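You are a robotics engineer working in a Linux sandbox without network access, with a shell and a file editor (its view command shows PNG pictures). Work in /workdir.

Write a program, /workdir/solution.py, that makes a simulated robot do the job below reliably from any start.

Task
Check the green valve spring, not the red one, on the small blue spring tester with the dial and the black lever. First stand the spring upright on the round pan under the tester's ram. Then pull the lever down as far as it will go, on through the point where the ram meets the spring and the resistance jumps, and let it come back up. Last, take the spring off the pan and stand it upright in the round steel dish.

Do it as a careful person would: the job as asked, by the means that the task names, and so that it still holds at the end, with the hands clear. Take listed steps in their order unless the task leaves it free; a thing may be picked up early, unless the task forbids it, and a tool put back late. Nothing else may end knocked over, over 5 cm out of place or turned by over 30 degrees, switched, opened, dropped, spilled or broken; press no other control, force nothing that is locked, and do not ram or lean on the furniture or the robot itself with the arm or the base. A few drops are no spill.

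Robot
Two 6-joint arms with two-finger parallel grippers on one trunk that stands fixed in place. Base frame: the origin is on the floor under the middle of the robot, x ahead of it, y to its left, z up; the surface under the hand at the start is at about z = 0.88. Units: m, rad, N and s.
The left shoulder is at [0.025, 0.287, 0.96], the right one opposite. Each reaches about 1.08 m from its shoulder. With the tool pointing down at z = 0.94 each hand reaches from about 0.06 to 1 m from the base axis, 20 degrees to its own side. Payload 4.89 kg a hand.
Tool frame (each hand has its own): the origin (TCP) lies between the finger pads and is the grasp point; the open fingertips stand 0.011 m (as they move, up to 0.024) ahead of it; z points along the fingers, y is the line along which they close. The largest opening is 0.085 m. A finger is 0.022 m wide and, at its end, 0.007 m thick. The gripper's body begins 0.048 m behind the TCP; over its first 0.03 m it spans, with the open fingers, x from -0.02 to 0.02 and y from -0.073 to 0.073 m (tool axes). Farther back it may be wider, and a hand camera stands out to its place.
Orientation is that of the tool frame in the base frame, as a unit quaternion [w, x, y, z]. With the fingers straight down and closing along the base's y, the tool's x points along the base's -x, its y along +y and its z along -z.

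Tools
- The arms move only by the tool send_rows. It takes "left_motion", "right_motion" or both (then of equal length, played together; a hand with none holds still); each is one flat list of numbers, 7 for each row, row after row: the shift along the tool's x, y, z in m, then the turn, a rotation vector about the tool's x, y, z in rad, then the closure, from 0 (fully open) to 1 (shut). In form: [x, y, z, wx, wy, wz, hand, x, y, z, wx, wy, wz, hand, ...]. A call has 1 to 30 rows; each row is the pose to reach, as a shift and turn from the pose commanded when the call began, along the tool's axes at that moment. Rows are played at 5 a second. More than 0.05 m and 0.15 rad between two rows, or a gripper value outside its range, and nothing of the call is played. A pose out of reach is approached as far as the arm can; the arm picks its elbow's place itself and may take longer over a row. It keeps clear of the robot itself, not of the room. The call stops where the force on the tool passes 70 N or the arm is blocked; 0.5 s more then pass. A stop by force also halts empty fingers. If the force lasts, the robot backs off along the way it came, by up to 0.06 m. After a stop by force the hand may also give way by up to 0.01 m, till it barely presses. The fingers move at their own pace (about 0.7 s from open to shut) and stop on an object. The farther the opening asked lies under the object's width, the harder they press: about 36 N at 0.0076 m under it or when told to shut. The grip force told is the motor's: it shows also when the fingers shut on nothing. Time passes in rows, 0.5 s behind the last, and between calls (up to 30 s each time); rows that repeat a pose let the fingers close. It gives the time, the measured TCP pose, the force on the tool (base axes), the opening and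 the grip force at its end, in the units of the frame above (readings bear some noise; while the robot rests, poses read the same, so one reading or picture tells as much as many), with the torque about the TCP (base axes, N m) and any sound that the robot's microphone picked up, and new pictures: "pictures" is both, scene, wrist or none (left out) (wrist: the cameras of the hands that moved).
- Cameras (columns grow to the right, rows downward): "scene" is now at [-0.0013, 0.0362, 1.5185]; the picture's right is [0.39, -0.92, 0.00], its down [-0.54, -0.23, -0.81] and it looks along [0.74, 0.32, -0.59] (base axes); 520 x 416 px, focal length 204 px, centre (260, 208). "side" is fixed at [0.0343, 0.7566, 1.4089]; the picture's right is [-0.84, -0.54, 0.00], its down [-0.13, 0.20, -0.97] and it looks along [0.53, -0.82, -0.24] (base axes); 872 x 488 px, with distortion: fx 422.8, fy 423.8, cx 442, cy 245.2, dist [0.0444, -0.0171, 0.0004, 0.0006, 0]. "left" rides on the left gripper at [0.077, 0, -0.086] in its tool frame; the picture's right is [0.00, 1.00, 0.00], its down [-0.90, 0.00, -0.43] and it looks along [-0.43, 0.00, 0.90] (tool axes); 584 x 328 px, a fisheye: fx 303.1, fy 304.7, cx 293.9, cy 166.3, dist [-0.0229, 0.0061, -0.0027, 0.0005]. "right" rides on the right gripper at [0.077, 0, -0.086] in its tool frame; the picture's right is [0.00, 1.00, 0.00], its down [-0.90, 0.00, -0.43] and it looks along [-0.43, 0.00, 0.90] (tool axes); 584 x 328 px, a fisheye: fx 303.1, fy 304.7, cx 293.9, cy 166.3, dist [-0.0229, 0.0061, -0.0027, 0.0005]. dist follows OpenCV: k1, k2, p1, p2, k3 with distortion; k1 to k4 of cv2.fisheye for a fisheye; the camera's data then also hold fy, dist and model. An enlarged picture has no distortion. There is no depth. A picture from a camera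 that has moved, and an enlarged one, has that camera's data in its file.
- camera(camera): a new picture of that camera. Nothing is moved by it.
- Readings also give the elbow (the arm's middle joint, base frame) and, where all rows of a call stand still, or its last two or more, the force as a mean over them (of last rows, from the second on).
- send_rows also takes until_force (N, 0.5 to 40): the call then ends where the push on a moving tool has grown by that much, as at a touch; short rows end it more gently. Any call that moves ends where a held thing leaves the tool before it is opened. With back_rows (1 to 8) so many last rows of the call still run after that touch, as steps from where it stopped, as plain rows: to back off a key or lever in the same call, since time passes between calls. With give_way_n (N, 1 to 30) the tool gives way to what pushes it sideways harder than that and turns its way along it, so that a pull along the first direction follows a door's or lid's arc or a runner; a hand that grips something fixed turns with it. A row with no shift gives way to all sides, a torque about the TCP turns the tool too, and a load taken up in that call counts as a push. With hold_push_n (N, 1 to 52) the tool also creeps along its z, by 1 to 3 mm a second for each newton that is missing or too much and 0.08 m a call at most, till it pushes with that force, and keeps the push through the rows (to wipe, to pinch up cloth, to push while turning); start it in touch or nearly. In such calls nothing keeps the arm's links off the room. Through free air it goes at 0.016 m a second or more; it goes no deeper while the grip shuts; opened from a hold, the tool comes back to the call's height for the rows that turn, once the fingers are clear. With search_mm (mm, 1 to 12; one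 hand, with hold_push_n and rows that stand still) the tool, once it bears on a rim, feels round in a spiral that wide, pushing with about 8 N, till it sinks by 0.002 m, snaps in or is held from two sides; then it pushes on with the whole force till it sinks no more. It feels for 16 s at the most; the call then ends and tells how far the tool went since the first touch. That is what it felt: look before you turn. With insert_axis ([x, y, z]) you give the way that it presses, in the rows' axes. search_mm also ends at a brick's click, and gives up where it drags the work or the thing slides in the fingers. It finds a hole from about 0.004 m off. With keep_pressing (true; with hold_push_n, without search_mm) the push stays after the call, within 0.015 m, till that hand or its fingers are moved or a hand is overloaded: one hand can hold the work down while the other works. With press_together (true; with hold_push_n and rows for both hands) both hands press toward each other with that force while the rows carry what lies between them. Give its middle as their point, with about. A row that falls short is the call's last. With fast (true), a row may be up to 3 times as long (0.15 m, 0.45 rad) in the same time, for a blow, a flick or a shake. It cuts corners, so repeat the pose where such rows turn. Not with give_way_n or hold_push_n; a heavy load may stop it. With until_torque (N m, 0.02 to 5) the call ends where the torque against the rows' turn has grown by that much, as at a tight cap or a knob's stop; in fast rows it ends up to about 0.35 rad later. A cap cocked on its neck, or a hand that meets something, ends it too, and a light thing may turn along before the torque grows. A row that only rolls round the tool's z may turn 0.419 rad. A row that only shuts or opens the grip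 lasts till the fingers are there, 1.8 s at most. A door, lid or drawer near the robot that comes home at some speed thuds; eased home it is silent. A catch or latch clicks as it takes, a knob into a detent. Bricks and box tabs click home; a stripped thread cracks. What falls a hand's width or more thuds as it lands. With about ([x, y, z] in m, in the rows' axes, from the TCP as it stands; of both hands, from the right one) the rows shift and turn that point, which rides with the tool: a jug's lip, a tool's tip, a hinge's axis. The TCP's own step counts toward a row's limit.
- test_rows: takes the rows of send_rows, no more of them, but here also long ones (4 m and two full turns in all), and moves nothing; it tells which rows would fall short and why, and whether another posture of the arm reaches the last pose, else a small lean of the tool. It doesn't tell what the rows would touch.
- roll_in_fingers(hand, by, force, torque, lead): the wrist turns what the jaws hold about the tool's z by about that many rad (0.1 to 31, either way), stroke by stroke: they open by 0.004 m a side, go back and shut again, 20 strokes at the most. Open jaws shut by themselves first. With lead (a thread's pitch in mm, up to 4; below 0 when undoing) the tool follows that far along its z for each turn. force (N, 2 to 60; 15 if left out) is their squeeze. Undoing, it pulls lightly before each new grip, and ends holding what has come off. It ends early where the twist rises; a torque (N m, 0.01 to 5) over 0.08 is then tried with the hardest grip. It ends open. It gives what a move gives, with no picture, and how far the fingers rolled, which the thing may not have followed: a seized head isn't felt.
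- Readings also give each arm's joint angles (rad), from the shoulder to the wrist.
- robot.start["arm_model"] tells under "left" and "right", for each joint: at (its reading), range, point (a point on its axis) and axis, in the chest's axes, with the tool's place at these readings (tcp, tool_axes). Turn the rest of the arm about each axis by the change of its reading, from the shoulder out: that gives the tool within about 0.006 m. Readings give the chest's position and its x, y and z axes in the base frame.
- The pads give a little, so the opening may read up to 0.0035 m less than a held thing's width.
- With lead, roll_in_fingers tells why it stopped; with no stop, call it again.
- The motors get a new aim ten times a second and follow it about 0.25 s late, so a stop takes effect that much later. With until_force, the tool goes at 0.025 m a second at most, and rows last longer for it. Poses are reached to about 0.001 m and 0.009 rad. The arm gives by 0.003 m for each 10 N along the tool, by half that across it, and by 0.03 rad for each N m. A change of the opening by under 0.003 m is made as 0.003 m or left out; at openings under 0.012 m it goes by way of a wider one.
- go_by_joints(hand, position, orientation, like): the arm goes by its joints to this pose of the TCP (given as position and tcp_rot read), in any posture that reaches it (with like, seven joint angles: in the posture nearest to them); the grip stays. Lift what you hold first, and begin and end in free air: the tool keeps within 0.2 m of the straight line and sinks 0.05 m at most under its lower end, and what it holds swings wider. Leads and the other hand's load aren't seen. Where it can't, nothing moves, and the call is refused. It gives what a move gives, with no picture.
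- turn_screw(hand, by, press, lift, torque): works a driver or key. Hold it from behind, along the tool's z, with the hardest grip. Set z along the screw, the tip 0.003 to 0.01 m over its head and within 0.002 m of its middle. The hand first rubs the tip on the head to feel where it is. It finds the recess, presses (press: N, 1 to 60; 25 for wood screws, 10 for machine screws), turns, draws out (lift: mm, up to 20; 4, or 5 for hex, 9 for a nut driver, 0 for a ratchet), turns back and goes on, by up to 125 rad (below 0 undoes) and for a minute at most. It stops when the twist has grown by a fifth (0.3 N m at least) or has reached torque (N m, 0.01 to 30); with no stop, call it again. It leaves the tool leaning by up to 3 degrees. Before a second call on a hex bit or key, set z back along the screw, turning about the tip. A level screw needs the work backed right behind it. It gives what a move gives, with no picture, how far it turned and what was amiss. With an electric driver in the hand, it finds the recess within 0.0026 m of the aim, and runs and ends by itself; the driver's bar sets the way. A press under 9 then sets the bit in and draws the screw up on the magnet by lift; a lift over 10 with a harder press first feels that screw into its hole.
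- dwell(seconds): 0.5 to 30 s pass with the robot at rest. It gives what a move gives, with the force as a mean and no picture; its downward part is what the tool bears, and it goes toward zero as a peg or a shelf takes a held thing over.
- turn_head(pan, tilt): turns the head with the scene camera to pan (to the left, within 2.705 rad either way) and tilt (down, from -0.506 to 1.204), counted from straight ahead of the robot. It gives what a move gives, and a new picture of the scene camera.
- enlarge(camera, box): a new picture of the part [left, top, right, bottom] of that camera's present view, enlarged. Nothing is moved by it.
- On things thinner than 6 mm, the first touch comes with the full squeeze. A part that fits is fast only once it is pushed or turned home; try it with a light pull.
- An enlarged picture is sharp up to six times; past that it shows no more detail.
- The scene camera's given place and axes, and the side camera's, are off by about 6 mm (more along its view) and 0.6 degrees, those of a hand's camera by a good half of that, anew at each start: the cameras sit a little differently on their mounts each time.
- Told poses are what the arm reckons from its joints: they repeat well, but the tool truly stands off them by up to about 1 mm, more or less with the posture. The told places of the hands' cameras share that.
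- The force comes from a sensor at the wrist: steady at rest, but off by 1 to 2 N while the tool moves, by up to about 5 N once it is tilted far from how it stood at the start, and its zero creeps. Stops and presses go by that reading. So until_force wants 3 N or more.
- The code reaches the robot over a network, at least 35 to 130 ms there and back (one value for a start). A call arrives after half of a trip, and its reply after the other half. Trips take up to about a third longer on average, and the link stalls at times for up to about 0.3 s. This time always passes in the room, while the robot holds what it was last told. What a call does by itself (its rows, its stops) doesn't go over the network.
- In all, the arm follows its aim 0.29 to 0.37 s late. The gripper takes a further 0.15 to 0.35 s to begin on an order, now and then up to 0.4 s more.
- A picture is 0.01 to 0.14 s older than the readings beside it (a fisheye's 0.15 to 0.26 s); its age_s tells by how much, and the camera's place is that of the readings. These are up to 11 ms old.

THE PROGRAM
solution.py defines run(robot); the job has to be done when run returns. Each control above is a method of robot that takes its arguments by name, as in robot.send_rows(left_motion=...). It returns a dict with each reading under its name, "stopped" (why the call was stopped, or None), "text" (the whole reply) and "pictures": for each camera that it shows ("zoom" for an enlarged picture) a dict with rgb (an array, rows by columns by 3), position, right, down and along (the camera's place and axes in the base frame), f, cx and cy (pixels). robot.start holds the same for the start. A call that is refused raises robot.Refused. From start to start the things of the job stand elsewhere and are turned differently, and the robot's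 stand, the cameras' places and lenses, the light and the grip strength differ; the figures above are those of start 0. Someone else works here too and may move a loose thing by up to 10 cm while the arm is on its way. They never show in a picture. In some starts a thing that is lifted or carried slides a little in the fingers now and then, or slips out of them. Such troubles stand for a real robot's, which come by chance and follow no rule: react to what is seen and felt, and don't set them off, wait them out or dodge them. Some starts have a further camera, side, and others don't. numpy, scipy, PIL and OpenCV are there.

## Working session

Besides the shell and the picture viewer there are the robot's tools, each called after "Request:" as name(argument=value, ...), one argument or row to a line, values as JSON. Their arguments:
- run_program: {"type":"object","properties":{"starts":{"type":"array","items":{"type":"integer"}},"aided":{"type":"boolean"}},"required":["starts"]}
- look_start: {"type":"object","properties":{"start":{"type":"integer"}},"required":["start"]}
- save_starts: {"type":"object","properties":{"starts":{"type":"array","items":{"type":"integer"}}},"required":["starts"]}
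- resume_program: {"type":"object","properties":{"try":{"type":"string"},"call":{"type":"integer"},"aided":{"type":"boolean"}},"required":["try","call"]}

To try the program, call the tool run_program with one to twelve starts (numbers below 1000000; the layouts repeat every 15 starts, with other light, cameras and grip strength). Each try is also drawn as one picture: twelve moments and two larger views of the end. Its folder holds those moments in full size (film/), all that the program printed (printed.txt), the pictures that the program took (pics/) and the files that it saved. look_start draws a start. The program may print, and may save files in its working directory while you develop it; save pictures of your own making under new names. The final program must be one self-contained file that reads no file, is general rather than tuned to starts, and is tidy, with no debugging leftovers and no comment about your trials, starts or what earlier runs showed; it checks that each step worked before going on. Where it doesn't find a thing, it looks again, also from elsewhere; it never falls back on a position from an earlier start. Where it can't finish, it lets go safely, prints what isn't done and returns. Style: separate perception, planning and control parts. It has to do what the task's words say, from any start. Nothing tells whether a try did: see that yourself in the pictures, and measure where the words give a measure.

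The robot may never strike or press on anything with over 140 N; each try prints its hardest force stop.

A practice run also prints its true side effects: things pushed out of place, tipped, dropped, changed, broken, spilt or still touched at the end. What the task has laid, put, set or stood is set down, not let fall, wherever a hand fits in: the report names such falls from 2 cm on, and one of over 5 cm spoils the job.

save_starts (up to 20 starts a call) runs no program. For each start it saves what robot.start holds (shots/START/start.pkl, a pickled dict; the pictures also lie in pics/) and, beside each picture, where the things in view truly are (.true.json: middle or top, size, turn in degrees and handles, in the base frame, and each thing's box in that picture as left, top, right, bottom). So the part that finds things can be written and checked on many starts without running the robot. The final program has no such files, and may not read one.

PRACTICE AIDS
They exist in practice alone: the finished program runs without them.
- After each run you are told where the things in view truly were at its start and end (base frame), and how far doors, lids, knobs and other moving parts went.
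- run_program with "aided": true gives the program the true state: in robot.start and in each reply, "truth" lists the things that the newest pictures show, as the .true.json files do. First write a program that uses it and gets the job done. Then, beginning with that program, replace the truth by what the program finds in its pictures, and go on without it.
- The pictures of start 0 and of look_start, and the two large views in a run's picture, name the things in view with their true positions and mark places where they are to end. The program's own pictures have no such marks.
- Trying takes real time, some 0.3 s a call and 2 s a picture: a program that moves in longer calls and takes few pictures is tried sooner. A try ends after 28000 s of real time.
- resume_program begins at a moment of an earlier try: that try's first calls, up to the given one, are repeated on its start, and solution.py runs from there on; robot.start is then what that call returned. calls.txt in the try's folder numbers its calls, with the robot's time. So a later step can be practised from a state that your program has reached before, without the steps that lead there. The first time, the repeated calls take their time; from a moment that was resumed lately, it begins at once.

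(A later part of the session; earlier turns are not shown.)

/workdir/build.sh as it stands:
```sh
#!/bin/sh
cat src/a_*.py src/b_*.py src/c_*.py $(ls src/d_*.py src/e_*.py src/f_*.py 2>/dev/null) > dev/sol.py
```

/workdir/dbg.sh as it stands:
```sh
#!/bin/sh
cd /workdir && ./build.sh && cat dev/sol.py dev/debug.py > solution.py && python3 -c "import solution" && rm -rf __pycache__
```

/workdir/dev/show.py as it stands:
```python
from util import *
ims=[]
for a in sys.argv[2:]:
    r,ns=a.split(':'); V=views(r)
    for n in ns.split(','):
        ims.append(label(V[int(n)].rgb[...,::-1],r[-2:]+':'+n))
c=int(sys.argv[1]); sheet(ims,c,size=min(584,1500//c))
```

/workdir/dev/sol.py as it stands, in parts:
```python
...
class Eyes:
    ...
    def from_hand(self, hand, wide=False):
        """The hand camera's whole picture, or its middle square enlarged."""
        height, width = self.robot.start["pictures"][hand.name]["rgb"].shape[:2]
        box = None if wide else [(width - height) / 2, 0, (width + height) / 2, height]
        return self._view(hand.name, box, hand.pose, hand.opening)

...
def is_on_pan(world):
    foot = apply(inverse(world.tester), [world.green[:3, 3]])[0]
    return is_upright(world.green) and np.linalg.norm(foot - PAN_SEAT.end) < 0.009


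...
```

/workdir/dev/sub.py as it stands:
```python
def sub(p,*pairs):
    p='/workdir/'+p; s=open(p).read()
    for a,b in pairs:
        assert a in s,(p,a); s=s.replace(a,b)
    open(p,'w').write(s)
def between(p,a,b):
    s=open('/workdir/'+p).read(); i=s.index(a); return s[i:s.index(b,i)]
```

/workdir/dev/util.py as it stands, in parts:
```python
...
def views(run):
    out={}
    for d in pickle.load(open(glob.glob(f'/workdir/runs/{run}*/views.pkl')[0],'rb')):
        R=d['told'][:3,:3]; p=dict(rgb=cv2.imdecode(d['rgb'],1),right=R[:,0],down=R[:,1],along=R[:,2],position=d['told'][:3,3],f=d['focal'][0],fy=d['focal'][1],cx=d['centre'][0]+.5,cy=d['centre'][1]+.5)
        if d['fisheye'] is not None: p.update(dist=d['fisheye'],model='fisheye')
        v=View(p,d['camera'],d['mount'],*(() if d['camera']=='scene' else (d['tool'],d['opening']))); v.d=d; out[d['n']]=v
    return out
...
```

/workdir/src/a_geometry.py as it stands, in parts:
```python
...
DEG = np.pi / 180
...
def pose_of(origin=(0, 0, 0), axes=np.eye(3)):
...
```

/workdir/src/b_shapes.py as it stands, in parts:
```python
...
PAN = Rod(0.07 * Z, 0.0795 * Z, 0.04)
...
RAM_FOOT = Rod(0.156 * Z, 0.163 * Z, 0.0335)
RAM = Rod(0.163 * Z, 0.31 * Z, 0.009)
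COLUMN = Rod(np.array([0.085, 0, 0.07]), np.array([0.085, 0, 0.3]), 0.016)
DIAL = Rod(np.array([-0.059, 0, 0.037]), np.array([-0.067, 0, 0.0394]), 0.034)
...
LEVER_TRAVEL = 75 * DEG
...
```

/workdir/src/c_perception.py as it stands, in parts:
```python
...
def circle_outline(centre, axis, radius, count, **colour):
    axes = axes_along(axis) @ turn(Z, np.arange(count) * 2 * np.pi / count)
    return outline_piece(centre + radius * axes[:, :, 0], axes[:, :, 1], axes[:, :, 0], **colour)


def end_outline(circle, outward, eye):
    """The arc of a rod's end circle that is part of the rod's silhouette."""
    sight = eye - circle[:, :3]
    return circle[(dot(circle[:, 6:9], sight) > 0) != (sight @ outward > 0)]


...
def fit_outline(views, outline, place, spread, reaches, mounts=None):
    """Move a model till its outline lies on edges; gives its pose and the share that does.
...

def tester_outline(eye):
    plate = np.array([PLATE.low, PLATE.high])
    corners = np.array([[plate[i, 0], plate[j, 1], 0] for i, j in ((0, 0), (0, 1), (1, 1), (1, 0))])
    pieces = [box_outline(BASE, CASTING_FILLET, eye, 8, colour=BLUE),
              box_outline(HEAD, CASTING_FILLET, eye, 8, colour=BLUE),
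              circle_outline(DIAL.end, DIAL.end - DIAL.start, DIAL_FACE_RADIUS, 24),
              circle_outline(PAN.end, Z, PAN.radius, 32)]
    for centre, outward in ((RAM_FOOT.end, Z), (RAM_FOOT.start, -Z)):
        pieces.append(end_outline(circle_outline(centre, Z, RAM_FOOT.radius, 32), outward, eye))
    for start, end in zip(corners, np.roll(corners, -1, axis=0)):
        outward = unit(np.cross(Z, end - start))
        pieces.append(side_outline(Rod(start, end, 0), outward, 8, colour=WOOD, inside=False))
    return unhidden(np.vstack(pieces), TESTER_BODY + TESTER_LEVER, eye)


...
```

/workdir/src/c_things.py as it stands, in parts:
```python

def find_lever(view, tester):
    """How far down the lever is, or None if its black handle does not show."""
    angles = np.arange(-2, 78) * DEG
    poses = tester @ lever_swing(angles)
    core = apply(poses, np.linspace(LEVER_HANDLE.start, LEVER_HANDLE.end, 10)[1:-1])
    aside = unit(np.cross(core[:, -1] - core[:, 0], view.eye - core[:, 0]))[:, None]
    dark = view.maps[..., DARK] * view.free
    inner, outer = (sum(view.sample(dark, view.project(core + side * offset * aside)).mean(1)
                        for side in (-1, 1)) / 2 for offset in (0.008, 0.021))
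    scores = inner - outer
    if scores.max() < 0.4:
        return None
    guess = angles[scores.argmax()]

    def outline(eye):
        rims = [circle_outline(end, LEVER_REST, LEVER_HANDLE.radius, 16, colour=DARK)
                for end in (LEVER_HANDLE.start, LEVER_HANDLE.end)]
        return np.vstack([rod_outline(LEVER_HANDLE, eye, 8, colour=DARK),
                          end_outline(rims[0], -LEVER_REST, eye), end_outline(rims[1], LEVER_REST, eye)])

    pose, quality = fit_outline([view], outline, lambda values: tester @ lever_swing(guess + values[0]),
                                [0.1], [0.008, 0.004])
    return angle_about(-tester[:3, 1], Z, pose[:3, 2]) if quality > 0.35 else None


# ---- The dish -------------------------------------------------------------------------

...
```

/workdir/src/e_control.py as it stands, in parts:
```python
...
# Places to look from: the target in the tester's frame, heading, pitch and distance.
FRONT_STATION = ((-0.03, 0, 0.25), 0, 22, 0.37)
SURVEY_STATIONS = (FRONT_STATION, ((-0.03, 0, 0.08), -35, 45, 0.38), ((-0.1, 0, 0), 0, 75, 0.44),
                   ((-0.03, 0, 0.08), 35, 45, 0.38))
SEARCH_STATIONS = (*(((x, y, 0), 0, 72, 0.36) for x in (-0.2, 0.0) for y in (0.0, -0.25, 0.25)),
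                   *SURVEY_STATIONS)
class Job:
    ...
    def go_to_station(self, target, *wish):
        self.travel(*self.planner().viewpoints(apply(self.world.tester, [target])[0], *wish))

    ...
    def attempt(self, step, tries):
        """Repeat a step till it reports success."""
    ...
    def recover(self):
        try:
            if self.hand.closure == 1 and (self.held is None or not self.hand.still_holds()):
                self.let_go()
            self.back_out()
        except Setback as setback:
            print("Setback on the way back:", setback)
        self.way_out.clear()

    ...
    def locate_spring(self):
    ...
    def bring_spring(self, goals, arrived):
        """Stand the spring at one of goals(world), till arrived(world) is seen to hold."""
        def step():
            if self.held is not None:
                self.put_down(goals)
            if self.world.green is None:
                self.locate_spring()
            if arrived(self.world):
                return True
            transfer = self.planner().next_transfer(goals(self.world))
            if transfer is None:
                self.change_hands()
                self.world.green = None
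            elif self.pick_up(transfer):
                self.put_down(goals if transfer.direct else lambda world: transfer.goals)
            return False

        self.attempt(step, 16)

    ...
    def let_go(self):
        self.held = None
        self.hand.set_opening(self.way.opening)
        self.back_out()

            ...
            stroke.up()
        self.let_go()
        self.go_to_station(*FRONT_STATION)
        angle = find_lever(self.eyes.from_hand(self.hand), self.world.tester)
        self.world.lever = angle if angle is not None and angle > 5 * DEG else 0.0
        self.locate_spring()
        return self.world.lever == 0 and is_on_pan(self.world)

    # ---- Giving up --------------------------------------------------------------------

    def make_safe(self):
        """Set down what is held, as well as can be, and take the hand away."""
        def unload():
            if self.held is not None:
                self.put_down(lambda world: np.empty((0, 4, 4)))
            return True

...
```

View /workdir/runs/015_start13/film.png

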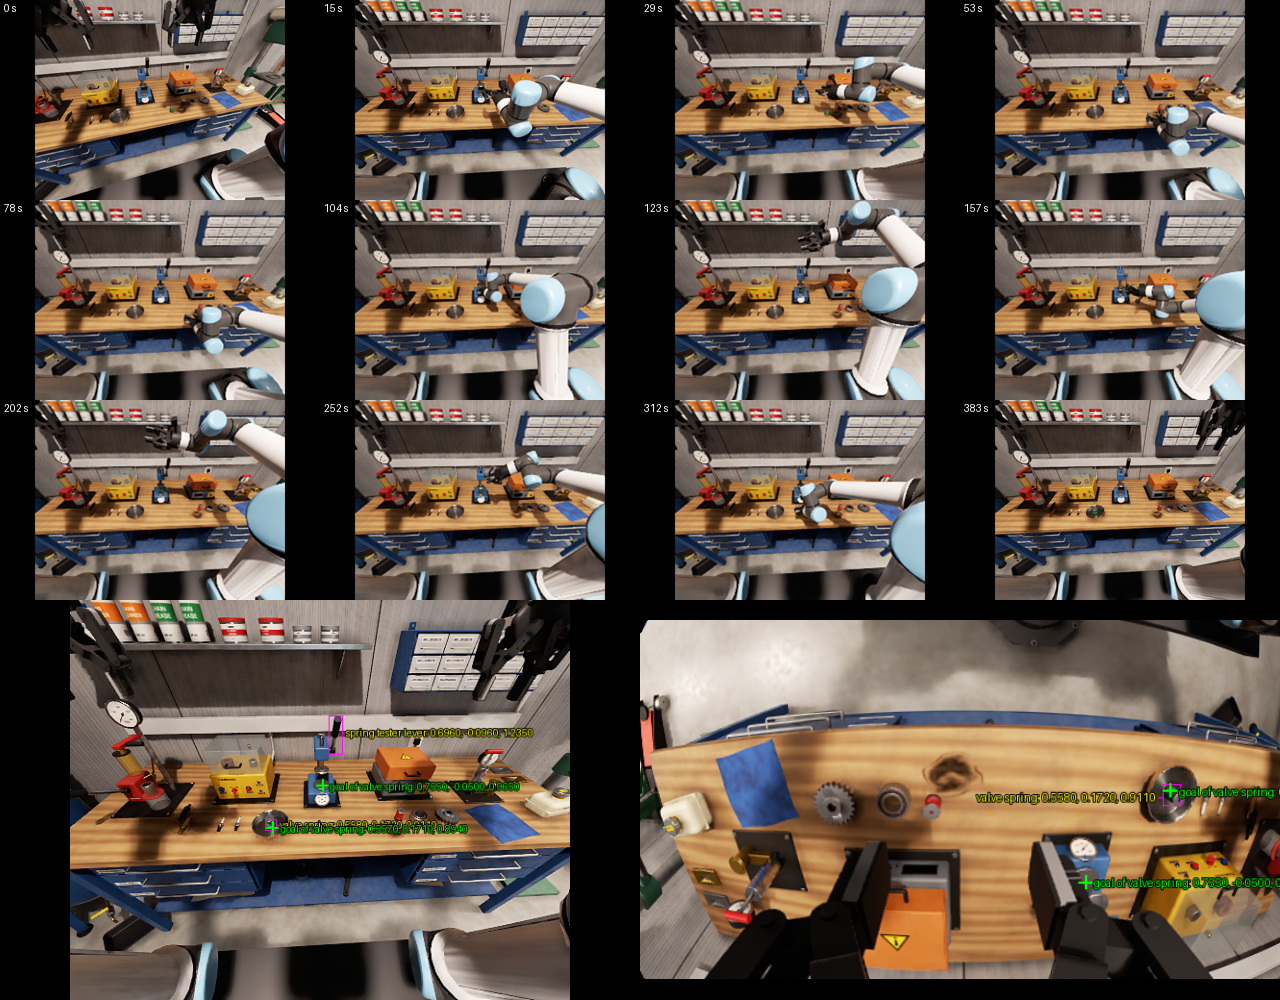

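```bash
cd /workdir/dev; grep -h "lever at" ../runs/01[145]*/printed.txt | awk '{print $NF}' | tr '\n' ' '; python3 show.py 4 015_start13:111,151 015_start5:86 015_start6:85
```

```text
1.5 -0.5 None None 1.7 None 0.6 None 2.2 None 5.8 None 0.5 None None None 0.2 
```

View /workdir/v/a.png

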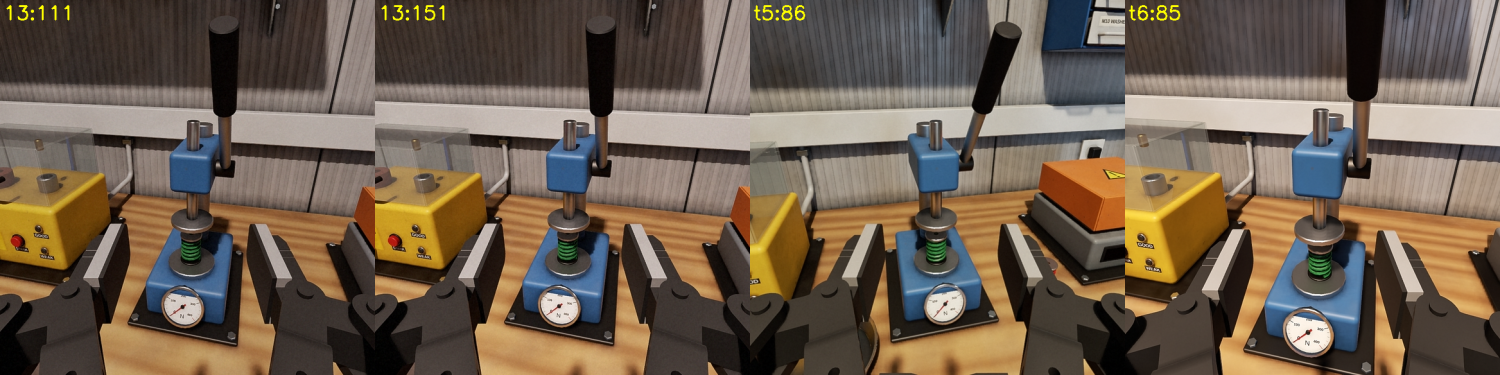

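```bash
cd /workdir; cat > /tmp/e.py <<'E'
import sys; sys.path.insert(0,'/workdir/dev')
from sub import *
sub('src/c_things.py',(between('src/c_things.py','def find_lever','# ---- The dish'),'''def find_lever(view, tester):
    """How far down the lever is, going by the foot of the ram that it drives, or None."""
    def fit(drop):
        return fit_outline([view], ram_outline, lambda shift: tester @ pose_of(shift - drop * Z),
                           [0.001, 0.001, 0.004], [0.003, 0.002, 0.001])

    pose, quality = max(map(fit, np.linspace(0, RAM_TRAVEL, 11)), key=lambda found: found[1])
    return (tester - pose)[2, 3] / RAM_TRAVEL * LEVER_TRAVEL if quality > 0.5 else None


'''))
sub('src/c_perception.py',('''def tester_outline(eye):''','''def ram_outline(eye):
    return np.vstack([end_outline(circle_outline(centre, Z, RAM_FOOT.radius, 32), outward, eye)
                      for centre, outward in ((RAM_FOOT.end, Z), (RAM_FOOT.start, -Z))])


def tester_outline(eye):'''),('''              circle_outline(PAN.end, Z, PAN.radius, 32)]
    for centre, outward in ((RAM_FOOT.end, Z), (RAM_FOOT.start, -Z)):
        pieces.append(end_outline(circle_outline(centre, Z, RAM_FOOT.radius, 32), outward, eye))
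''','''              circle_outline(PAN.end, Z, PAN.radius, 32), ram_outline(eye)]
'''))
sub('src/b_shapes.py',('COLUMN = ','RAM_TRAVEL = 0.04\nCOLUMN = '))
E
python3 /tmp/e.py; ./build.sh; cd dev; cat > s8.py <<'E'
from util import *
import re
for f in sorted(glob.glob('/workdir/runs/01[145]*/printed.txt')):
    run=f.split('/')[-2]; V=views(run)
    for n in re.findall(r'\[ *(\d+) +[\d.]+\] lever at',open(f).read()):
        v=V[int(n)]; T=v.d['tester']
        fits=[fit_outline([v], ram_outline, lambda shift: T @ pose_of(shift - drop * Z),[0.001, 0.001, 0.004], [0.003, 0.002, 0.001]) for drop in np.linspace(0,.04,11)]
        r=find_lever(v,T); print(run,n,r and round(r/DEG,1),' '.join('%.0f:%.2f'%((T-p)[2,3]*1e3,q) for p,q in fits))
E
python3 s8.py
```

```text
011_start0 82 1.6 1:0.92 1:0.92 10:0.60 12:0.58 15:0.52 21:0.40 24:0.41 28:0.40 32:0.33 36:0.36 40:0.35
011_start1 81 0.2 0:0.88 1:0.84 10:0.56 11:0.60 15:0.37 19:0.41 25:0.29 27:0.40 32:0.26 37:0.51 41:0.44
011_start2 80 0.6 -0:0.91 0:0.91 9:0.44 12:0.45 16:0.33 20:0.37 25:0.52 27:0.49 32:0.44 36:0.46 41:0.44
011_start4 80 -0.1 -0:0.88 0:0.88 9:0.64 11:0.62 16:0.38 19:0.38 25:0.53 29:0.61 32:0.47 36:0.46 39:0.65
011_start5 97 1.5 1:0.91 1:0.91 9:0.42 12:0.56 15:0.45 20:0.44 24:0.43 27:0.52 32:0.34 36:0.47 41:0.51
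014_start13 85 0.3 -0:0.91 0:0.92 10:0.64 11:0.49 14:0.51 19:0.43 24:0.50 28:0.38 31:0.49 36:0.32 39:0.45
014_start3 85 -1.2 -1:0.92 -0:0.92 9:0.46 11:0.51 15:0.43 21:0.35 24:0.46 27:0.28 31:0.39 36:0.37 40:0.52
014_start5 86 0.7 0:0.92 1:0.91 9:0.50 13:0.58 16:0.56 20:0.51 25:0.48 28:0.50 32:0.50 36:0.53 40:0.56
014_start6 85 1.7 1:0.91 1:0.91 9:0.42 12:0.52 15:0.46 19:0.30 25:0.35 27:0.34 31:0.32 35:0.31 39:0.32
014_start7 86 -2.5 -1:0.91 2:0.59 8:0.58 11:0.45 14:0.52 20:0.37 24:0.44 28:0.56 33:0.33 36:0.40 39:0.44
015_start13 111 0.7 0:0.91 0:0.91 9:0.43 11:0.50 15:0.41 22:0.46 24:0.43 28:0.33 31:0.55 35:0.42 40:0.47
015_start13 151 0.2 0:0.91 0:0.91 10:0.65 11:0.51 15:0.52 19:0.36 24:0.43 27:0.40 31:0.47 35:0.35 40:0.46
015_start3 85 -0.8 -1:0.88 -0:0.91 9:0.58 11:0.49 16:0.47 20:0.39 23:0.38 27:0.32 32:0.19 37:0.35 40:0.42
015_start5 86 1.9 1:0.91 1:0.91 8:0.28 12:0.56 17:0.55 19:0.55 24:0.29 27:0.47 31:0.62 36:0.41 40:0.62
015_start6 85 -0.7 -0:0.88 0:0.88 8:0.44 12:0.49 15:0.39 20:0.41 24:0.37 26:0.33 32:0.34 37:0.35 42:0.44
015_start7 86 0.1 -0:0.91 0:0.91 9:0.46 11:0.55 15:0.45 21:0.39 23:0.40 28:0.39 32:0.27 37:0.50 40:0.38
015_start8 85 -1.5 -1:0.92 -1:0.88 9:0.46 11:0.56 15:0.38 19:0.41 22:0.47 28:0.34 33:0.45 37:0.31 40:0.43
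```

```bash
cd /workdir; cat > /tmp/e.py <<'E'
import sys; sys.path.insert(0,'/workdir/dev')
from sub import *
sub('src/c_things.py',('LEVER_TRAVEL if quality > 0.5 else None','LEVER_TRAVEL if quality > 0.7 else None'))
sub('src/e_control.py',(between('src/e_control.py','''        self.let_go()
        self.go_to_station(*FRONT_STATION)''','    # ---- Giving up'),'''        released_at = stroke.angle
        self.let_go()
        angle = self.locate_lever(released_at)
        self.world.lever = angle if angle > 6 * DEG else 0.0
        self.locate_spring()
        return self.world.lever == 0 and is_on_pan(self.world)

    def locate_lever(self, released_at):
        """The lever's angle as seen or, if the ram shows from nowhere, as last felt."""
        for station in SURVEY_STATIONS:
            with suppress(Setback):
                self.go_to_station(*station)
                angle = find_lever(self.eyes.from_hand(self.hand), self.world.tester)
                if angle is not None:
                    return angle
        return released_at

'''),('''FRONT_STATION = ((-0.03, 0, 0.25), 0, 22, 0.37)
SURVEY_STATIONS = (FRONT_STATION, ((-0.03, 0, 0.08), -35, 45, 0.38), ((-0.1, 0, 0), 0, 75, 0.44),
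                   ((-0.03, 0, 0.08), 35, 45, 0.38))
''','''SURVEY_STATIONS = (((-0.03, 0, 0.25), 0, 22, 0.37), ((-0.03, 0, 0.08), -35, 45, 0.38),
                   ((-0.1, 0, 0), 0, 75, 0.44), ((-0.03, 0, 0.08), 35, 45, 0.38))
'''),('self.attempt(step, 16)','self.attempt(step, 30)'))
E
python3 /tmp/e.py; ./dbg.sh; cat dev/p3.py
```

```text
from util import *
from multiprocessing import Pool
W={}
def case(a):
    run,s,k=a; rng=np.random.default_rng(k+1000*s); w0,A=W[run]; w=replace(w0)
    name=min(A,key=lambda n:np.linalg.norm(A[n].points[0]-w.tester[:3,3])); names=[name]+[n for n in A if n!=name]
    while True:
        todish=rng.random()<.5; a=w0.dish if todish else w0.green[:3,3]
        p=a+(w.tester@[-.08,0,0,1]-[*a,1])[:3]*rng.random()+[*rng.normal(0,.06,2),0]
        st=rng.choice([0,1,1,1,2]); g=resting_poses(np.array([*p[:2],rng.uniform(0,6.28),st*np.pi/2]),w.tester,w.supports())
        pts=apply(g,np.vstack([SPRING.skin(.005)]))
        if nearest(w.obstacles(),pts).min()>-.0015 and apply(inverse(w.tester),[p])[0][0]>-.36: break
    w.green=g; goals=dish_goals(w) if todish else pan_goals(w); log=[]; t=time.time(); q=np.array([.3,.1,1.8,.2,-1.8,0])
    for i in range(4):
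        for n in names:
            o=A[[m for m in A if m!=n][0]]; pl=Planner(w,A[n],q,Balls(o.balls(PARKED),o.ball_radii)); tr=pl.next_transfer(goals)
            if tr: break
        if not tr: log.append('NONE'); break
        held=between_fingers(inverse(tr.pick.poses[-1])@w.green); log.append(n[0]+('E' if is_held_by_ends(held) else '')+'%d'%(tr.pick.opening*1e3))
        if not pl.travel(tr.pick.angles,tr.pick.opening): log.append('NOPATH'); break
        w.green=None; pl=Planner(w,A[n],tr.pick.angles,pl.robot[0],held); way=pl.way_to_unload(tr.goals)
        if not way: log.append('NOUNLOAD'); break
        r=pl.travel(way.angles,grip_width(held))
        if not r: log.append('NOPATH2'); break
        log[-1]+='x'*int(way.angles[4]*tr.pick.angles[4]<0)
        w.green=way.poses[-1]@held; q=way.angles
        if (is_in_dish(w) if todish else is_on_pan(w)): log.append('ok'); break
    return s,k,st,apply(inverse(w.tester),[spring_middle(g)])[0].round(3),int(np.arctan2(g[1,2],g[0,2])/DEG),todish,log,round(time.time()-t),g
if __name__=='__main__':
    for s in range(8): W[f'011_start{s}']=(run_world(f'011_start{s}',18)[0],arms(start(s)))
    with Pool(os.cpu_count()) as P: R=P.map(case,[(f'011_start{s}',s,k) for s in range(8) for k in range(int(sys.argv[1]))],1)
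    for r in R:
        if r[6][-1]!='ok' or len(sys.argv)>2: print(*r[:-1])
    from collections import Counter
    print(Counter(len(r[6])-1 if r[6][-1]=='ok' else r[6][-1] for r in R),np.percentile([r[7] for r in R],[50,90,100]))
    pickle.dump(R,open('/tmp/p3.pkl','wb'))
```

Request:
run_program(
  starts=[9,10,11,12,14,15,16,17,19],
)

```text
start 9: the program ran to its end; ended at 210 s after 111 calls; force stops 0; side effects: none; picture: runs/016_start9/film.png
truly, at the start (base frame, m): valve spring middle [0.544, -0.334, 0.897], turned 8.0 degrees; spring tester pan top [0.755, -0.15, 0.965], turned -90.0 degrees; spring tester lever middle [0.696, -0.196, 1.235], turned to -0.0 degrees (shut 0.0, open 75.0); parts dish top [0.519, 0.071, 0.894], turned -104.0 degrees
truly, at the end (base frame, m): valve spring middle [0.526, 0.083, 0.911], turned 59.0 degrees; spring tester pan top [0.755, -0.15, 0.965], turned -90.0 degrees; spring tester lever middle [0.696, -0.196, 1.235], turned to -0.0 degrees (shut 0.0, open 75.0); parts dish top [0.519, 0.071, 0.894], turned -104.0 degrees
truly, parts that move: spring tester lever turns from 0 (shut) to 75 (open) degrees: -0 at the start, -0 to 74.9 on the way, -0 at the end; spring tester ram slides from 0 (shut) to 40 (open) mm: 0 at the start, 0 to 40 on the way, 0 at the end; first spring retainer slides from 0 (shut) to 16 (open) mm: -0 at the start, -0 to 16 on the way, -0 at the end; second spring retainer slides from 0 (shut) to 16 (open) mm: -0 at the start, -0 to -0 on the way, -0 at the end; spark test button slides from 0 (shut) to 4 (open) mm: -0 at the start, -0 to -0 on the way, -0 at the end; bearing heater lid turns from 0 (shut) to 100 (open) degrees: -0 at the start, -0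 to -0 on the way, -0 at the end; bearing heater switch turns from 0 (shut) to 90 (open) degrees: 0 at the start, 0 to 0 on the way, 0 at the end; spark plug tester hood turns from 0 (shut) to 100 (open) degrees: -0 at the start, -0 to -0 on the way, -0 at the end
 R - D -
[ 92 171.6] clasp True 0.0356 23.2 F [-1.7 -1.4 -1.5]
[ 96 176.9]  see#96 right G - R - D -
[ 96 176.9] grip True c [-11.4   0.   13.2] pitch 20.4 true [] w 0.0356
[ 96 176.9] unload 0.4s at [0.52  0.079 0.928] z [ 0.72  0.6  -0.35] y [ 0.64 -0.77  0.  ] open 56 worth 10.5 q5 -1.5
[ 96 176.9] travel 0.1s [ 0.57  0.17  1.92  0.17 -1.45 -0.04] (21, 0.047)
[ 98 181.4]  see#98 right G - R - D [0.52  0.072 0.896]
[ 98 181.4] grip True c [-11.1   0.   12.2] pitch 19.8 true [] w 0.0356
[100 184.5]  see#100 right G - R - D -
[100 184.5] grip True c [-11.3   0.   12.7] pitch 19.8 true [] w 0.0356
[103 190.2] STOP stopped in row 9 (right hand): the force on the tool changed by as much as was asked; the 
[103 192.7] feel True left 10.6 F [ 1.2  0.3 -1. ] T [ 0.12 -0.13  0.05]
[108 199.6]  see#108 right G (array([0.525, 0.083, 0.913]), 1) R - D -
[108 199.6] travel 0.2s [-0.15 -0.15  0.85  0.7   1.57 -0.15] (158, 0.061)
Done: the spring was tested and stands in the dish.
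[111 209.6] END

start 10: the program ran to its end; ended at 218 s after 124 calls; force stops 0; side effects: none; picture: runs/016_start10/film.png
truly, at the start (base frame, m): valve spring middle [0.563, -0.043, 0.897], turned -5.0 degrees; spring tester pan top [0.755, -0.05, 0.965], turned -90.0 degrees; spring tester lever middle [0.696, -0.096, 1.235], turned to -0.0 degrees (shut 0.0, open 75.0); parts dish top [0.628, 0.147, 0.894], turned -126.0 degrees
truly, at the end (base frame, m): valve spring middle [0.635, 0.16, 0.911], turned 25.0 degrees; spring tester pan top [0.755, -0.05, 0.965], turned -90.0 degrees; spring tester lever middle [0.696, -0.096, 1.235], turned to -0.0 degrees (shut 0.0, open 75.0); parts dish top [0.628, 0.147, 0.894], turned -126.0 degrees
truly, parts that move: spring tester lever turns from 0 (shut) to 75 (open) degrees: -0 at the start, -0 to 74.9 on the way, -0 at the end; first spring retainer slides from 0 (shut) to 16 (open) mm: -0 at the start, -0 to 16 on the way, -0 at the end; second spring retainer slides from 0 (shut) to 16 (open) mm: -0 at the start, -0 to -0 on the way, -0 at the end; spring tester ram slides from 0 (shut) to 40 (open) mm: 0 at the start, 0 to 40 on the way, 0 at the end; bearing heater lid turns from 0 (shut) to 100 (open) degrees: -0 at the start, -0 to -0 on the way, -0 at the end; bearing heater switch turns from 0 (shut) to 90 (open) degrees: 0 at the start, 0 to 0 on the way, 0 at the end; spark test button slides from 0 (shut) to 4 (open) mm: -0 at the start, -0 to -0 on the way, -0 at the end; spark plug tester switch turns from 0 (shut) to 90 (open) degrees: 0 at the start, 0 to 0 on the way, 0 at the end
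[ 0.43  0.55  1.45  0.03 -1.   -0.23] (1, 0.032)
[109 188.7]  see#109 right G - R - D [0.628 0.151 0.895]
[109 188.7] grip False c [-9.6  0.   8.5] pitch 19.2 true [] w 0.0341
[109 188.7] unload 0.1s at [0.632 0.157 0.924] z [ 0.47  0.82 -0.33] y [ 0.87 -0.5   0.  ] open 56 worth -2.5 q5 -1.0
[109 188.7] travel 0.1s [ 0.41  0.51  1.49  0.01 -0.97 -0.24] (6, 0.033)
[111 191.1]  see#111 right G - R - D [0.628 0.151 0.895]
[111 191.1] grip True c [-9.5  0.   8.4] pitch 19.3 true [] w 0.0341
[113 194.0]  see#113 right G - R - D -
[113 194.0] grip True c [-12.1   0.   10.7] pitch 17.4 true [] w 0.0341
[116 199.7] STOP stopped in row 6 (right hand): the force on the tool changed by as much as was asked; the 
[116 201.5] feel True left 13.8 F [-3.5  0.5  0.9] T [-0.03 -0.06 -0.48]
[121 208.3]  see#121 right G (array([0.634, 0.162, 0.912]), 1) R - D -
[121 208.3] travel 0.2s [-0.15 -0.15  0.85  0.7   1.57 -0.15] (140, 0.043)
Done: the spring was tested and stands in the dish.
[124 218.3] END

start 11: the program ran to its end; ended at 787 s after 431 calls; force stops 0; side effects: valve spring tipped; valve spring on the floor; valve spring was dropped, not set down; spring tester lever was not taken as far as it goes; valve spring was let fall 91 cm into its place; picture: runs/016_start11/film.png
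truly, at the start (base frame, m): valve spring middle [0.629, 0.057, 0.897], turned 155.0 degrees; spring tester pan top [0.755, -0.05, 0.965], turned -90.0 degrees; spring tester lever middle [0.696, -0.096, 1.235], turned to -0.0 degrees (shut 0.0, open 75.0); parts dish top [0.579, 0.176, 0.894], turned -4.0 degrees
truly, at the end (base frame, m): valve spring middle [0.246, -0.06, 0.017], turned -15.0 degrees; spring tester pan top [0.755, -0.05, 0.965], turned -90.0 degrees; spring tester lever middle [0.696, -0.096, 1.235], turned to -0.0 degrees (shut 0.0, open 75.0); parts dish top [0.579, 0.176, 0.894], turned -4.0 degrees
truly, parts that move: spring tester lever turns from 0 (shut) to 75 (open) degrees: -0 at the start, -0 to -0 on the way, -0 at the end; spring tester ram slides from 0 (shut) to 40 (open) mm: 0 at the start, 0 to 0 on the way, 0 at the end; second spring retainer slides from 0 (shut) to 16 (open) mm: -0 at the start, -0 to -0 on the way, -0 at the end; first spring retainer slides from 0 (shut) to 16 (open) mm: -0 at the start, -0 to 15.2 on the way, -0 at the end; bearing heater lid turns from 0 (shut) to 100 (open) degrees: -0 at the start, -0 to -0 on the way, -0 at the end; bearing heater switch turns from 0 (shut) to 90 (open) degrees: 0 at the start, 0 to 0 on the way, 0 at the end; spark test button slides from 0 (shut) to 4 (open) mm: -0 at the start, -0 to -0 on the way, -0 at the end; spark plug tester switch turns from 0 (shut) to 90 (open) degrees: 0 at the start, 0 to 0 on the way, 0 at the end
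1  1.75 -0.24 -1.24 -0.15] (45, 0.069)
[418 768.3]  see#418 left G - R [ 0.59  -0.171  0.898] D -
[419 768.3]  see#419 left G - R [ 0.59  -0.172  0.898] D -
[420 768.3]  see#420 scene G - R [ 0.588 -0.172  0.898] D [0.578 0.179 0.895]
[420 768.3] travel 0.1s [ 0.73  0.28  1.24 -0.84 -1.96  0.36] (84, 0.041)
[422 772.4]  see#422 left G - R [ 0.589 -0.17   0.898] D -
[423 772.4]  see#423 left G - R [ 0.59  -0.171  0.898] D [0.579 0.177 0.895]
[424 772.4]  see#424 scene G - R [ 0.588 -0.172  0.898] D [0.578 0.174 0.895]
[424 772.4] travel 0.1s [ 0.7   0.17  1.57 -0.27 -2.    0.2 ] (34, 0.041)
[426 775.8]  see#426 left G - R - D -
[427 775.8]  see#427 left G - R - D -
[428 775.8]  see#428 scene G - R [ 0.588 -0.172  0.898] D -
[428 775.8] travel 0.2s [-0.15 -0.15  0.85  0.7   1.57 -0.15] (171, 0.046)
Stopped: the green spring was not found. Not done: stand the green spring on the pan; pull the lever and let it come back up; stand the spring in the dish; take the hand away
[431 787.4] END

start 12: the program ran to its end; ended at 254 s after 138 calls; force stops 0; side effects: none; picture: runs/016_start12/film.png
truly, at the start (base frame, m): valve spring middle [0.668, -0.323, 0.897], turned 83.0 degrees; spring tester pan top [0.755, -0.05, 0.965], turned -90.0 degrees; spring tester lever middle [0.696, -0.096, 1.235], turned to -0.0 degrees (shut 0.0, open 75.0); parts dish top [0.551, 0.085, 0.894], turned 27.0 degrees
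truly, at the end (base frame, m): valve spring middle [0.557, 0.099, 0.911], turned 164.0 degrees; spring tester pan top [0.755, -0.05, 0.965], turned -90.0 degrees; spring tester lever middle [0.696, -0.096, 1.235], turned to -0.0 degrees (shut 0.0, open 75.0); parts dish top [0.551, 0.085, 0.894], turned 27.0 degrees
truly, parts that move: spring tester lever turns from 0 (shut) to 75 (open) degrees: -0 at the start, -0 to 75 on the way, -0 at the end; spring tester ram slides from 0 (shut) to 40 (open) mm: 0 at the start, 0 to 40 on the way, 0 at the end; first spring retainer slides from 0 (shut) to 16 (open) mm: -0 at the start, -0 to 16 on the way, -0 at the end; second spring retainer slides from 0 (shut) to 16 (open) mm: -0 at the start, -0 to -0 on the way, -0 at the end; bearing heater lid turns from 0 (shut) to 100 (open) degrees: -0 at the start, -0 to -0 on the way, -0 at the end; bearing heater switch turns from 0 (shut) to 90 (open) degrees: 0 at the start, 0 to 0 on the way, 0 at the end; spark test button slides from 0 (shut) to 4 (open) mm: -0 at the start, -0 to -0 on the way, -0 at the end; spark plug tester switch turns from 0 (shut) to 90 (open) degrees: 0 at the start, 0 to 0 on the way, 0 at the end
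]), 1) R - D -
[119 216.3] clasp True 0.0347 28.6 F [-3.6  0.6 -0.6]
[123 222.0]  see#123 right G - R - D -
[123 222.0] grip True c [-9.9  0.  11.3] pitch 20.1 true [] w 0.0347
[123 222.0] unload 0.4s at [0.554 0.093 0.926] z [ 0.47  0.81 -0.34] y [ 0.87 -0.5   0.  ] open 56 worth 8.0 q5 -0.9
[123 222.0] travel 0.1s [ 0.34  0.29  1.79  0.06 -0.92 -0.28] (32, 0.047)
[125 226.1]  see#125 right G - R - D [0.551 0.087 0.896]
[125 226.1] grip True c [-9.3  0.  11.5] pitch 20.9 true [] w 0.0347
[127 229.3]  see#127 right G - R - D -
[127 229.3] grip True c [-11.8   0.   13.4] pitch 18.7 true [] w 0.0347
[130 235.4] STOP stopped in row 7 (right hand): the force on the tool changed by as much as was asked; the 
[130 237.4] feel True left 12.2 F [-2.4  0.2 -1.5] T [ 0.28 -0.33 -0.26]
[135 244.6]  see#135 right G (array([0.557, 0.098, 0.913]), 1) R - D -
[135 244.6] travel 0.1s [-0.15 -0.15  0.85  0.7   1.57 -0.15] (140, 0.06)
Done: the spring was tested and stands in the dish.
[138 254.0] END

start 14: the program ran to its end; ended at 209 s after 116 calls; force stops 0; side effects: none; picture: runs/016_start14/film.png
truly, at the start (base frame, m): valve spring middle [0.697, -0.18, 0.897], turned -51.0 degrees; spring tester pan top [0.755, -0.05, 0.965], turned -90.0 degrees; spring tester lever middle [0.696, -0.096, 1.235], turned to -0.0 degrees (shut 0.0, open 75.0); parts dish top [0.518, 0.147, 0.894], turned -118.0 degrees
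truly, at the end (base frame, m): valve spring middle [0.525, 0.158, 0.911], turned -15.0 degrees; spring tester pan top [0.755, -0.05, 0.965], turned -90.0 degrees; spring tester lever middle [0.696, -0.096, 1.235], turned to -0.0 degrees (shut 0.0, open 75.0); parts dish top [0.518, 0.147, 0.894], turned -118.0 degrees
truly, parts that move: spring tester lever turns from 0 (shut) to 75 (open) degrees: -0 at the start, -0 to 75 on the way, -0 at the end; spring tester ram slides from 0 (shut) to 40 (open) mm: 0 at the start, 0 to 40 on the way, 0 at the end; first spring retainer slides from 0 (shut) to 16 (open) mm: -0 at the start, -0 to 16 on the way, -0 at the end; second spring retainer slides from 0 (shut) to 16 (open) mm: -0 at the start, -0 to -0 on the way, -0 at the end; bearing heater lid turns from 0 (shut) to 100 (open) degrees: -0 at the start, -0 to -0 on the way, -0 at the end; bearing heater switch turns from 0 (shut) to 90 (open) degrees: 0 at the start, 0 to 0 on the way, 0 at the end; spark test button slides from 0 (shut) to 4 (open) mm: -0 at the start, -0 to -0 on the way, -0 at the end; spark plug tester hood turns from 0 (shut) to 100 (open) degrees: -0 at the start, -0 to -0 on the way, -0 at the end
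0.0353 37.5 F [1.4 0.1 1. ]
[103 179.3]  see#103 right G - R - D -
[103 179.3] grip True c [-11.6   0.   13.6] pitch 21.1 true [] w 0.0353
[103 179.3] unload 0.4s at [0.522 0.152 0.929] z [ 0.47  0.81 -0.36] y [ 0.87 -0.5   0.  ] open 56 worth 11.5 q5 -1.0
[103 179.3] travel 0.1s [ 0.48  0.29  1.8   0.1  -1.04 -0.23] (22, 0.044)
[105 183.0]  see#105 right G - R - D [0.518 0.149 0.896]
[105 183.0] grip True c [-11.5   0.   12.6] pitch 20.4 true [] w 0.0343
[107 187.0]  see#107 right G - R - D [0.519 0.149 0.896]
[107 187.0] grip True c [-11.6   0.   12.9] pitch 20.7 true [] w 0.0343
[109 191.0] STOP stopped in row 9 (right hand): the force on the tool changed by as much as was asked; the 
[109 193.3] feel True left 11.5 F [1.9 0.2 2.1] T [-0.15  0.21  0.09]
[113 199.2]  see#113 right G (array([0.524, 0.158, 0.913]), 1) R - D [0.518 0.149 0.896]
[113 199.2] travel 0.1s [-0.15 -0.15  0.85  0.7   1.57 -0.15] (147, 0.062)
Done: the spring was tested and stands in the dish.
[116 208.7] END

start 15: the program ran to its end; ended at 211 s after 116 calls; force stops 0; side effects: none; picture: runs/016_start15/film.png
truly, at the start (base frame, m): valve spring middle [0.58, -0.05, 0.897], turned -159.0 degrees; spring tester pan top [0.705, 0.1, 0.965], turned -90.0 degrees; spring tester lever middle [0.646, 0.054, 1.235], turned to -0.0 degrees (shut 0.0, open 75.0); parts dish top [0.548, 0.186, 0.894], turned 57.0 degrees
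truly, at the end (base frame, m): valve spring middle [0.561, 0.19, 0.911], turned -129.0 degrees; spring tester pan top [0.705, 0.1, 0.965], turned -90.0 degrees; spring tester lever middle [0.646, 0.054, 1.235], turned to -0.0 degrees (shut 0.0, open 75.0); parts dish top [0.548, 0.186, 0.894], turned 57.0 degrees
truly, parts that move: spring tester lever turns from 0 (shut) to 75 (open) degrees: -0 at the start, -0 to 75 on the way, -0 at the end; spring tester ram slides from 0 (shut) to 40 (open) mm: 0 at the start, 0 to 40 on the way, 0 at the end; first spring retainer slides from 0 (shut) to 16 (open) mm: -0 at the start, -0 to 16 on the way, -0 at the end; second spring retainer slides from 0 (shut) to 16 (open) mm: -0 at the start, -0 to -0 on the way, -0 at the end; spark test button slides from 0 (shut) to 4 (open) mm: -0 at the start, -0 to -0 on the way, -0 at the end; spark plug tester switch turns from 0 (shut) to 90 (open) degrees: 0 at the start, 0 to 0 on the way, 0 at the end; spark plug tester hood turns from 0 (shut) to 100 (open) degrees: -0 at the start, -0 to -0 on the way, -0 at the end; plug cleaning button slides from 0 (shut) to 4 (open) mm: -0 at the start, -0 to -0 on the way, -0 at the end
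 0.983]), 1) R - D -
[ 96 172.5] clasp True 0.0355 23.5 F [ 3.1 -3.9 -1.4]
[100 177.7]  see#100 left G - R - D -
[100 177.7] grip True c [-10.5   0.   11.9] pitch 20.0 true [] w 0.0355
[100 177.7] unload 0.5s at [0.554 0.19  0.926] z [ 0.94 -0.   -0.34] y [-0. -1.  0.] open 56 worth 8.9 q5 -1.9
[100 177.7] travel 0.1s [ 0.39 -0.04  2.16  0.18 -1.93  0.14] (23, 0.048)
[102 180.4]  see#102 left G - R - D [0.549 0.186 0.895]
[102 180.4] grip True c [-12.1   0.   13.5] pitch 18.4 true [] w 0.0355
[104 183.5]  see#104 left G - R - D -
[104 183.5] grip True c [-12.    0.   13.2] pitch 18.5 true [] w 0.0355
[107 189.1] STOP stopped in row 7 (left hand): the force on the tool changed by as much as was asked; the c
[107 191.1] feel True left 11.7 F [ 3.7 -4.1 -1.1] T [0.07 0.03 0.56]
[112 198.1]  see#112 left G (array([0.56 , 0.19 , 0.912]), 1) R - D -
[112 198.1] travel 0.3s [-0.15 -0.15  0.85  0.7   1.57 -0.15] (178, 0.044)
Done: the spring was tested and stands in the dish.
[116 210.7] END

start 16: the program ran to its end; ended at 412 s after 197 calls; force stops 0; side effects: valve spring tipped; picture: runs/016_start16/film.png
truly, at the start (base frame, m): valve spring middle [0.624, -0.144, 0.897], turned -59.0 degrees; spring tester pan top [0.755, -0.05, 0.965], turned -90.0 degrees; spring tester lever middle [0.696, -0.096, 1.235], turned to -0.0 degrees (shut 0.0, open 75.0); parts dish top [0.587, 0.121, 0.894], turned 27.0 degrees
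truly, at the end (base frame, m): valve spring middle [0.606, -0.114, 0.897], turned -174.0 degrees; spring tester pan top [0.755, -0.05, 0.965], turned -90.0 degrees; spring tester lever middle [0.696, -0.096, 1.235], turned to -0.0 degrees (shut 0.0, open 75.0); parts dish top [0.587, 0.121, 0.894], turned 27.0 degrees
truly, parts that move: spring tester lever turns from 0 (shut) to 75 (open) degrees: -0 at the start, -0 to 75 on the way, -0 at the end; spring tester ram slides from 0 (shut) to 40 (open) mm: 0 at the start, 0 to 40 on the way, 0 at the end; first spring retainer slides from 0 (shut) to 16 (open) mm: -0 at the start, -0 to 16 on the way, -0 at the end; second spring retainer slides from 0 (shut) to 16 (open) mm: -0 at the start, -0 to -0 on the way, -0 at the end; bearing heater lid turns from 0 (shut) to 100 (open) degrees: -0 at the start, -0 to -0 on the way, -0 at the end; bearing heater switch turns from 0 (shut) to 90 (open) degrees: 0 at the start, 0 to 0 on the way, 0 at the end; spark test button slides from 0 (shut) to 4 (open) mm: -0 at the start, -0 to -0 on the way, -0 at the end; spark plug tester switch turns from 0 (shut) to 90 (open) degrees: 0 at the start, 0 to 0 on the way, 0 at the end
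 z [-0.07  0.57 -0.82] y [-0.99 -0.12  0.  ] open 56 worth 8.4 q5 1.0', True)
[188 388.7] travel 0.1s [-0.03  0.24  1.71  1.85  0.97 -1.76] (30, 0.03)
[190 390.5]  see#190 right G (array([ 0.597, -0.106,  0.9  ]), 0) R - D [0.587 0.132 0.896]
[190 390.5] transfer 3.6s ('at [ 0.604 -0.108  0.914] z [-0.02  0.17 -0.98] y [-0.99 -0.11 -0.  ] open 70 worth 13.3 q5 1.4', False)
[191 397.3] travel 0.1s [ 0.21  0.27  1.57  1.86  1.4  -1.47] (30, 0.025)
[193 399.1]  see#193 right G (array([ 0.607, -0.117,  0.9  ]), 0) R - D -
[193 399.1] transfer 1.7s ('at [ 0.609 -0.134  0.912] z [-0.05  0.57 -0.82] y [-1.   -0.09  0.  ] open 56 worth 8.4 q5 1.0', True)
[194 403.4] travel 0.1s [-0.04  0.23  1.73  1.88  0.97 -1.72] (30, 0.029)
[196 405.2]  see#196 right G (array([ 0.597, -0.106,  0.9  ]), 0) R - D [0.587 0.134 0.896]
[196 405.2] travel 0.2s [-0.15 -0.15  0.85  0.7   1.57 -0.15] (110, 0.043)
Stopped: too many setbacks. Not done: stand the spring in the dish; take the hand away
[197 411.6] END

start 17: the program ran to its end; ended at 392 s after 145 calls; force stops 0; side effects: valve spring tipped; spring tester lever was not taken as far as it goes; picture: runs/016_start17/film.png
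truly, at the start (base frame, m): valve spring middle [0.574, -0.129, 0.897], turned -161.0 degrees; spring tester pan top [0.755, -0.05, 0.965], turned -90.0 degrees; spring tester lever middle [0.696, -0.096, 1.235], turned to -0.0 degrees (shut 0.0, open 75.0); parts dish top [0.59, 0.014, 0.894], turned 110.0 degrees
truly, at the end (base frame, m): valve spring middle [0.475, -0.11, 0.897], turned 48.0 degrees; spring tester pan top [0.755, -0.05, 0.965], turned -90.0 degrees; spring tester lever middle [0.696, -0.096, 1.235], turned to -0.0 degrees (shut 0.0, open 75.0); parts dish top [0.59, 0.014, 0.894], turned 110.0 degrees
truly, parts that move: spring tester lever turns from 0 (shut) to 75 (open) degrees: -0 at the start, -0 to -0 on the way, -0 at the end; first spring retainer slides from 0 (shut) to 16 (open) mm: -0 at the start, -0 to 2.6 on the way, -0 at the end; spring tester ram slides from 0 (shut) to 40 (open) mm: 0 at the start, 0 to 0 on the way, 0 at the end; second spring retainer slides from 0 (shut) to 16 (open) mm: -0 at the start, -0 to -0 on the way, -0 at the end; bearing heater lid turns from 0 (shut) to 100 (open) degrees: -0 at the start, -0 to -0 on the way, -0 at the end; bearing heater switch turns from 0 (shut) to 90 (open) degrees: 0 at the start, 0 to 0 on the way, 0 at the end; spark test button slides from 0 (shut) to 4 (open) mm: -0 at the start, -0 to -0 on the way, -0 at the end
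, True)
[135 354.1] travel 0.1s [-0.12  0.34  1.75  1.14  0.74  0.48] (76, 0.021)
[138 365.1]  see#138 right G (array([ 0.479, -0.115,  0.901]), 0) R - D [0.591 0.016 0.897]
[138 365.1] transfer 0.5s ('at [ 0.489 -0.123  0.915] z [-0.27  0.24 -0.93] y [-0.66 -0.75  0.  ] open 56 worth 9.0 q5 1.3', True)
[138 365.1] travel 0.1s [ 0.16  0.17  1.68  1.6   1.29 -2.29] (75, 0.021)
[141 375.7]  see#141 right G (array([ 0.469, -0.104,  0.9  ]), 1) R - D -
[141 375.7] transfer 1.2s ('at [ 0.473 -0.111  0.909] z [-0.46  0.8  -0.39] y [0.87 0.5  0.  ] open 56 worth 9.3 q5 0.7', True)
[141 375.7] travel 0.1s [-0.12  0.34  1.75  1.14  0.74  0.48] (75, 0.021)
[144 386.7]  see#144 right G (array([ 0.48 , -0.114,  0.901]), 0) R - D [0.591 0.015 0.897]
[144 386.7] travel 0.1s [-0.15 -0.15  0.85  0.7   1.57 -0.15] (90, 0.022)
Stopped: too many setbacks. Not done: stand the green spring on the pan; pull the lever and let it come back up; stand the spring in the dish; take the hand away
[145 392.2] END

start 19: the program ran to its end; ended at 209 s after 114 calls; force stops 0; side effects: none; picture: runs/016_start19/film.png
truly, at the start (base frame, m): valve spring middle [0.534, -0.211, 0.897], turned 8.0 degrees; spring tester pan top [0.755, -0.1, 0.965], turned -90.0 degrees; spring tester lever middle [0.696, -0.146, 1.235], turned to -0.0 degrees (shut 0.0, open 75.0); parts dish top [0.587, -0.087, 0.894], turned 164.0 degrees
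truly, at the end (base frame, m): valve spring middle [0.6, -0.086, 0.911], turned 29.0 degrees; spring tester pan top [0.755, -0.1, 0.965], turned -90.0 degrees; spring tester lever middle [0.696, -0.146, 1.235], turned to -0.0 degrees (shut 0.0, open 75.0); parts dish top [0.587, -0.087, 0.894], turned 164.0 degrees
truly, parts that move: spring tester lever turns from 0 (shut) to 75 (open) degrees: -0 at the start, -0 to 74.9 on the way, -0 at the end; first spring retainer slides from 0 (shut) to 16 (open) mm: -0 at the start, -0 to 16 on the way, -0 at the end; spring tester ram slides from 0 (shut) to 40 (open) mm: 0 at the start, 0 to 39.9 on the way, 0 at the end; second spring retainer slides from 0 (shut) to 16 (open) mm: -0 at the start, -0 to -0 on the way, -0 at the end; bearing heater lid turns from 0 (shut) to 100 (open) degrees: -0 at the start, -0 to -0 on the way, -0 at the end; bearing heater switch turns from 0 (shut) to 90 (open) degrees: 0 at the start, 0 to 0 on the way, 0 at the end; spark test button slides from 0 (shut) to 4 (open) mm: -0 at the start, -0 to -0 on the way, -0 at the end; spark plug tester hood turns from 0 (shut) to 100 (open) degrees: -0 at the start, -0 to -0 on the way, -0 at the end
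-
[ 95 171.4] clasp True 0.0345 28.9 F [ 0.4 -0.4  0.6]
[ 99 176.7]  see#99 right G - R - D -
[ 99 176.7] grip True c [-12.2   0.   12.8] pitch 20.2 true [] w 0.0345
[ 99 176.7] unload 0.5s at [ 0.595 -0.091  0.93 ] z [ 0.81  0.47 -0.35] y [ 0.5  -0.87  0.  ] open 56 worth 10.9 q5 -1.2
[ 99 176.7] travel 0.1s [ 0.18  0.04  2.07  0.17 -1.25 -0.12] (20, 0.042)
[101 179.6]  see#101 right G - R - D [ 0.589 -0.087  0.898]
[101 179.6] grip True c [-11.9   0.   12.2] pitch 20.4 true [] w 0.0345
[103 182.6]  see#103 right G - R - D -
[103 182.6] grip True c [-11.3   0.   12.5] pitch 20.6 true [] w 0.0345
[106 188.6] STOP stopped in row 10 (right hand): the force on the tool changed by as much as was asked; the
[106 191.1] feel True left 10.0 F [ 0.9 -0.1  0.7] T [0.09 0.03 0.16]
[111 198.3]  see#111 right G (array([ 0.601, -0.087,  0.915]), 1) R - D -
[111 198.3] travel 0.1s [-0.15 -0.15  0.85  0.7   1.57 -0.15] (138, 0.061)
Done: the spring was tested and stands in the dish.
[114 208.5] END
```

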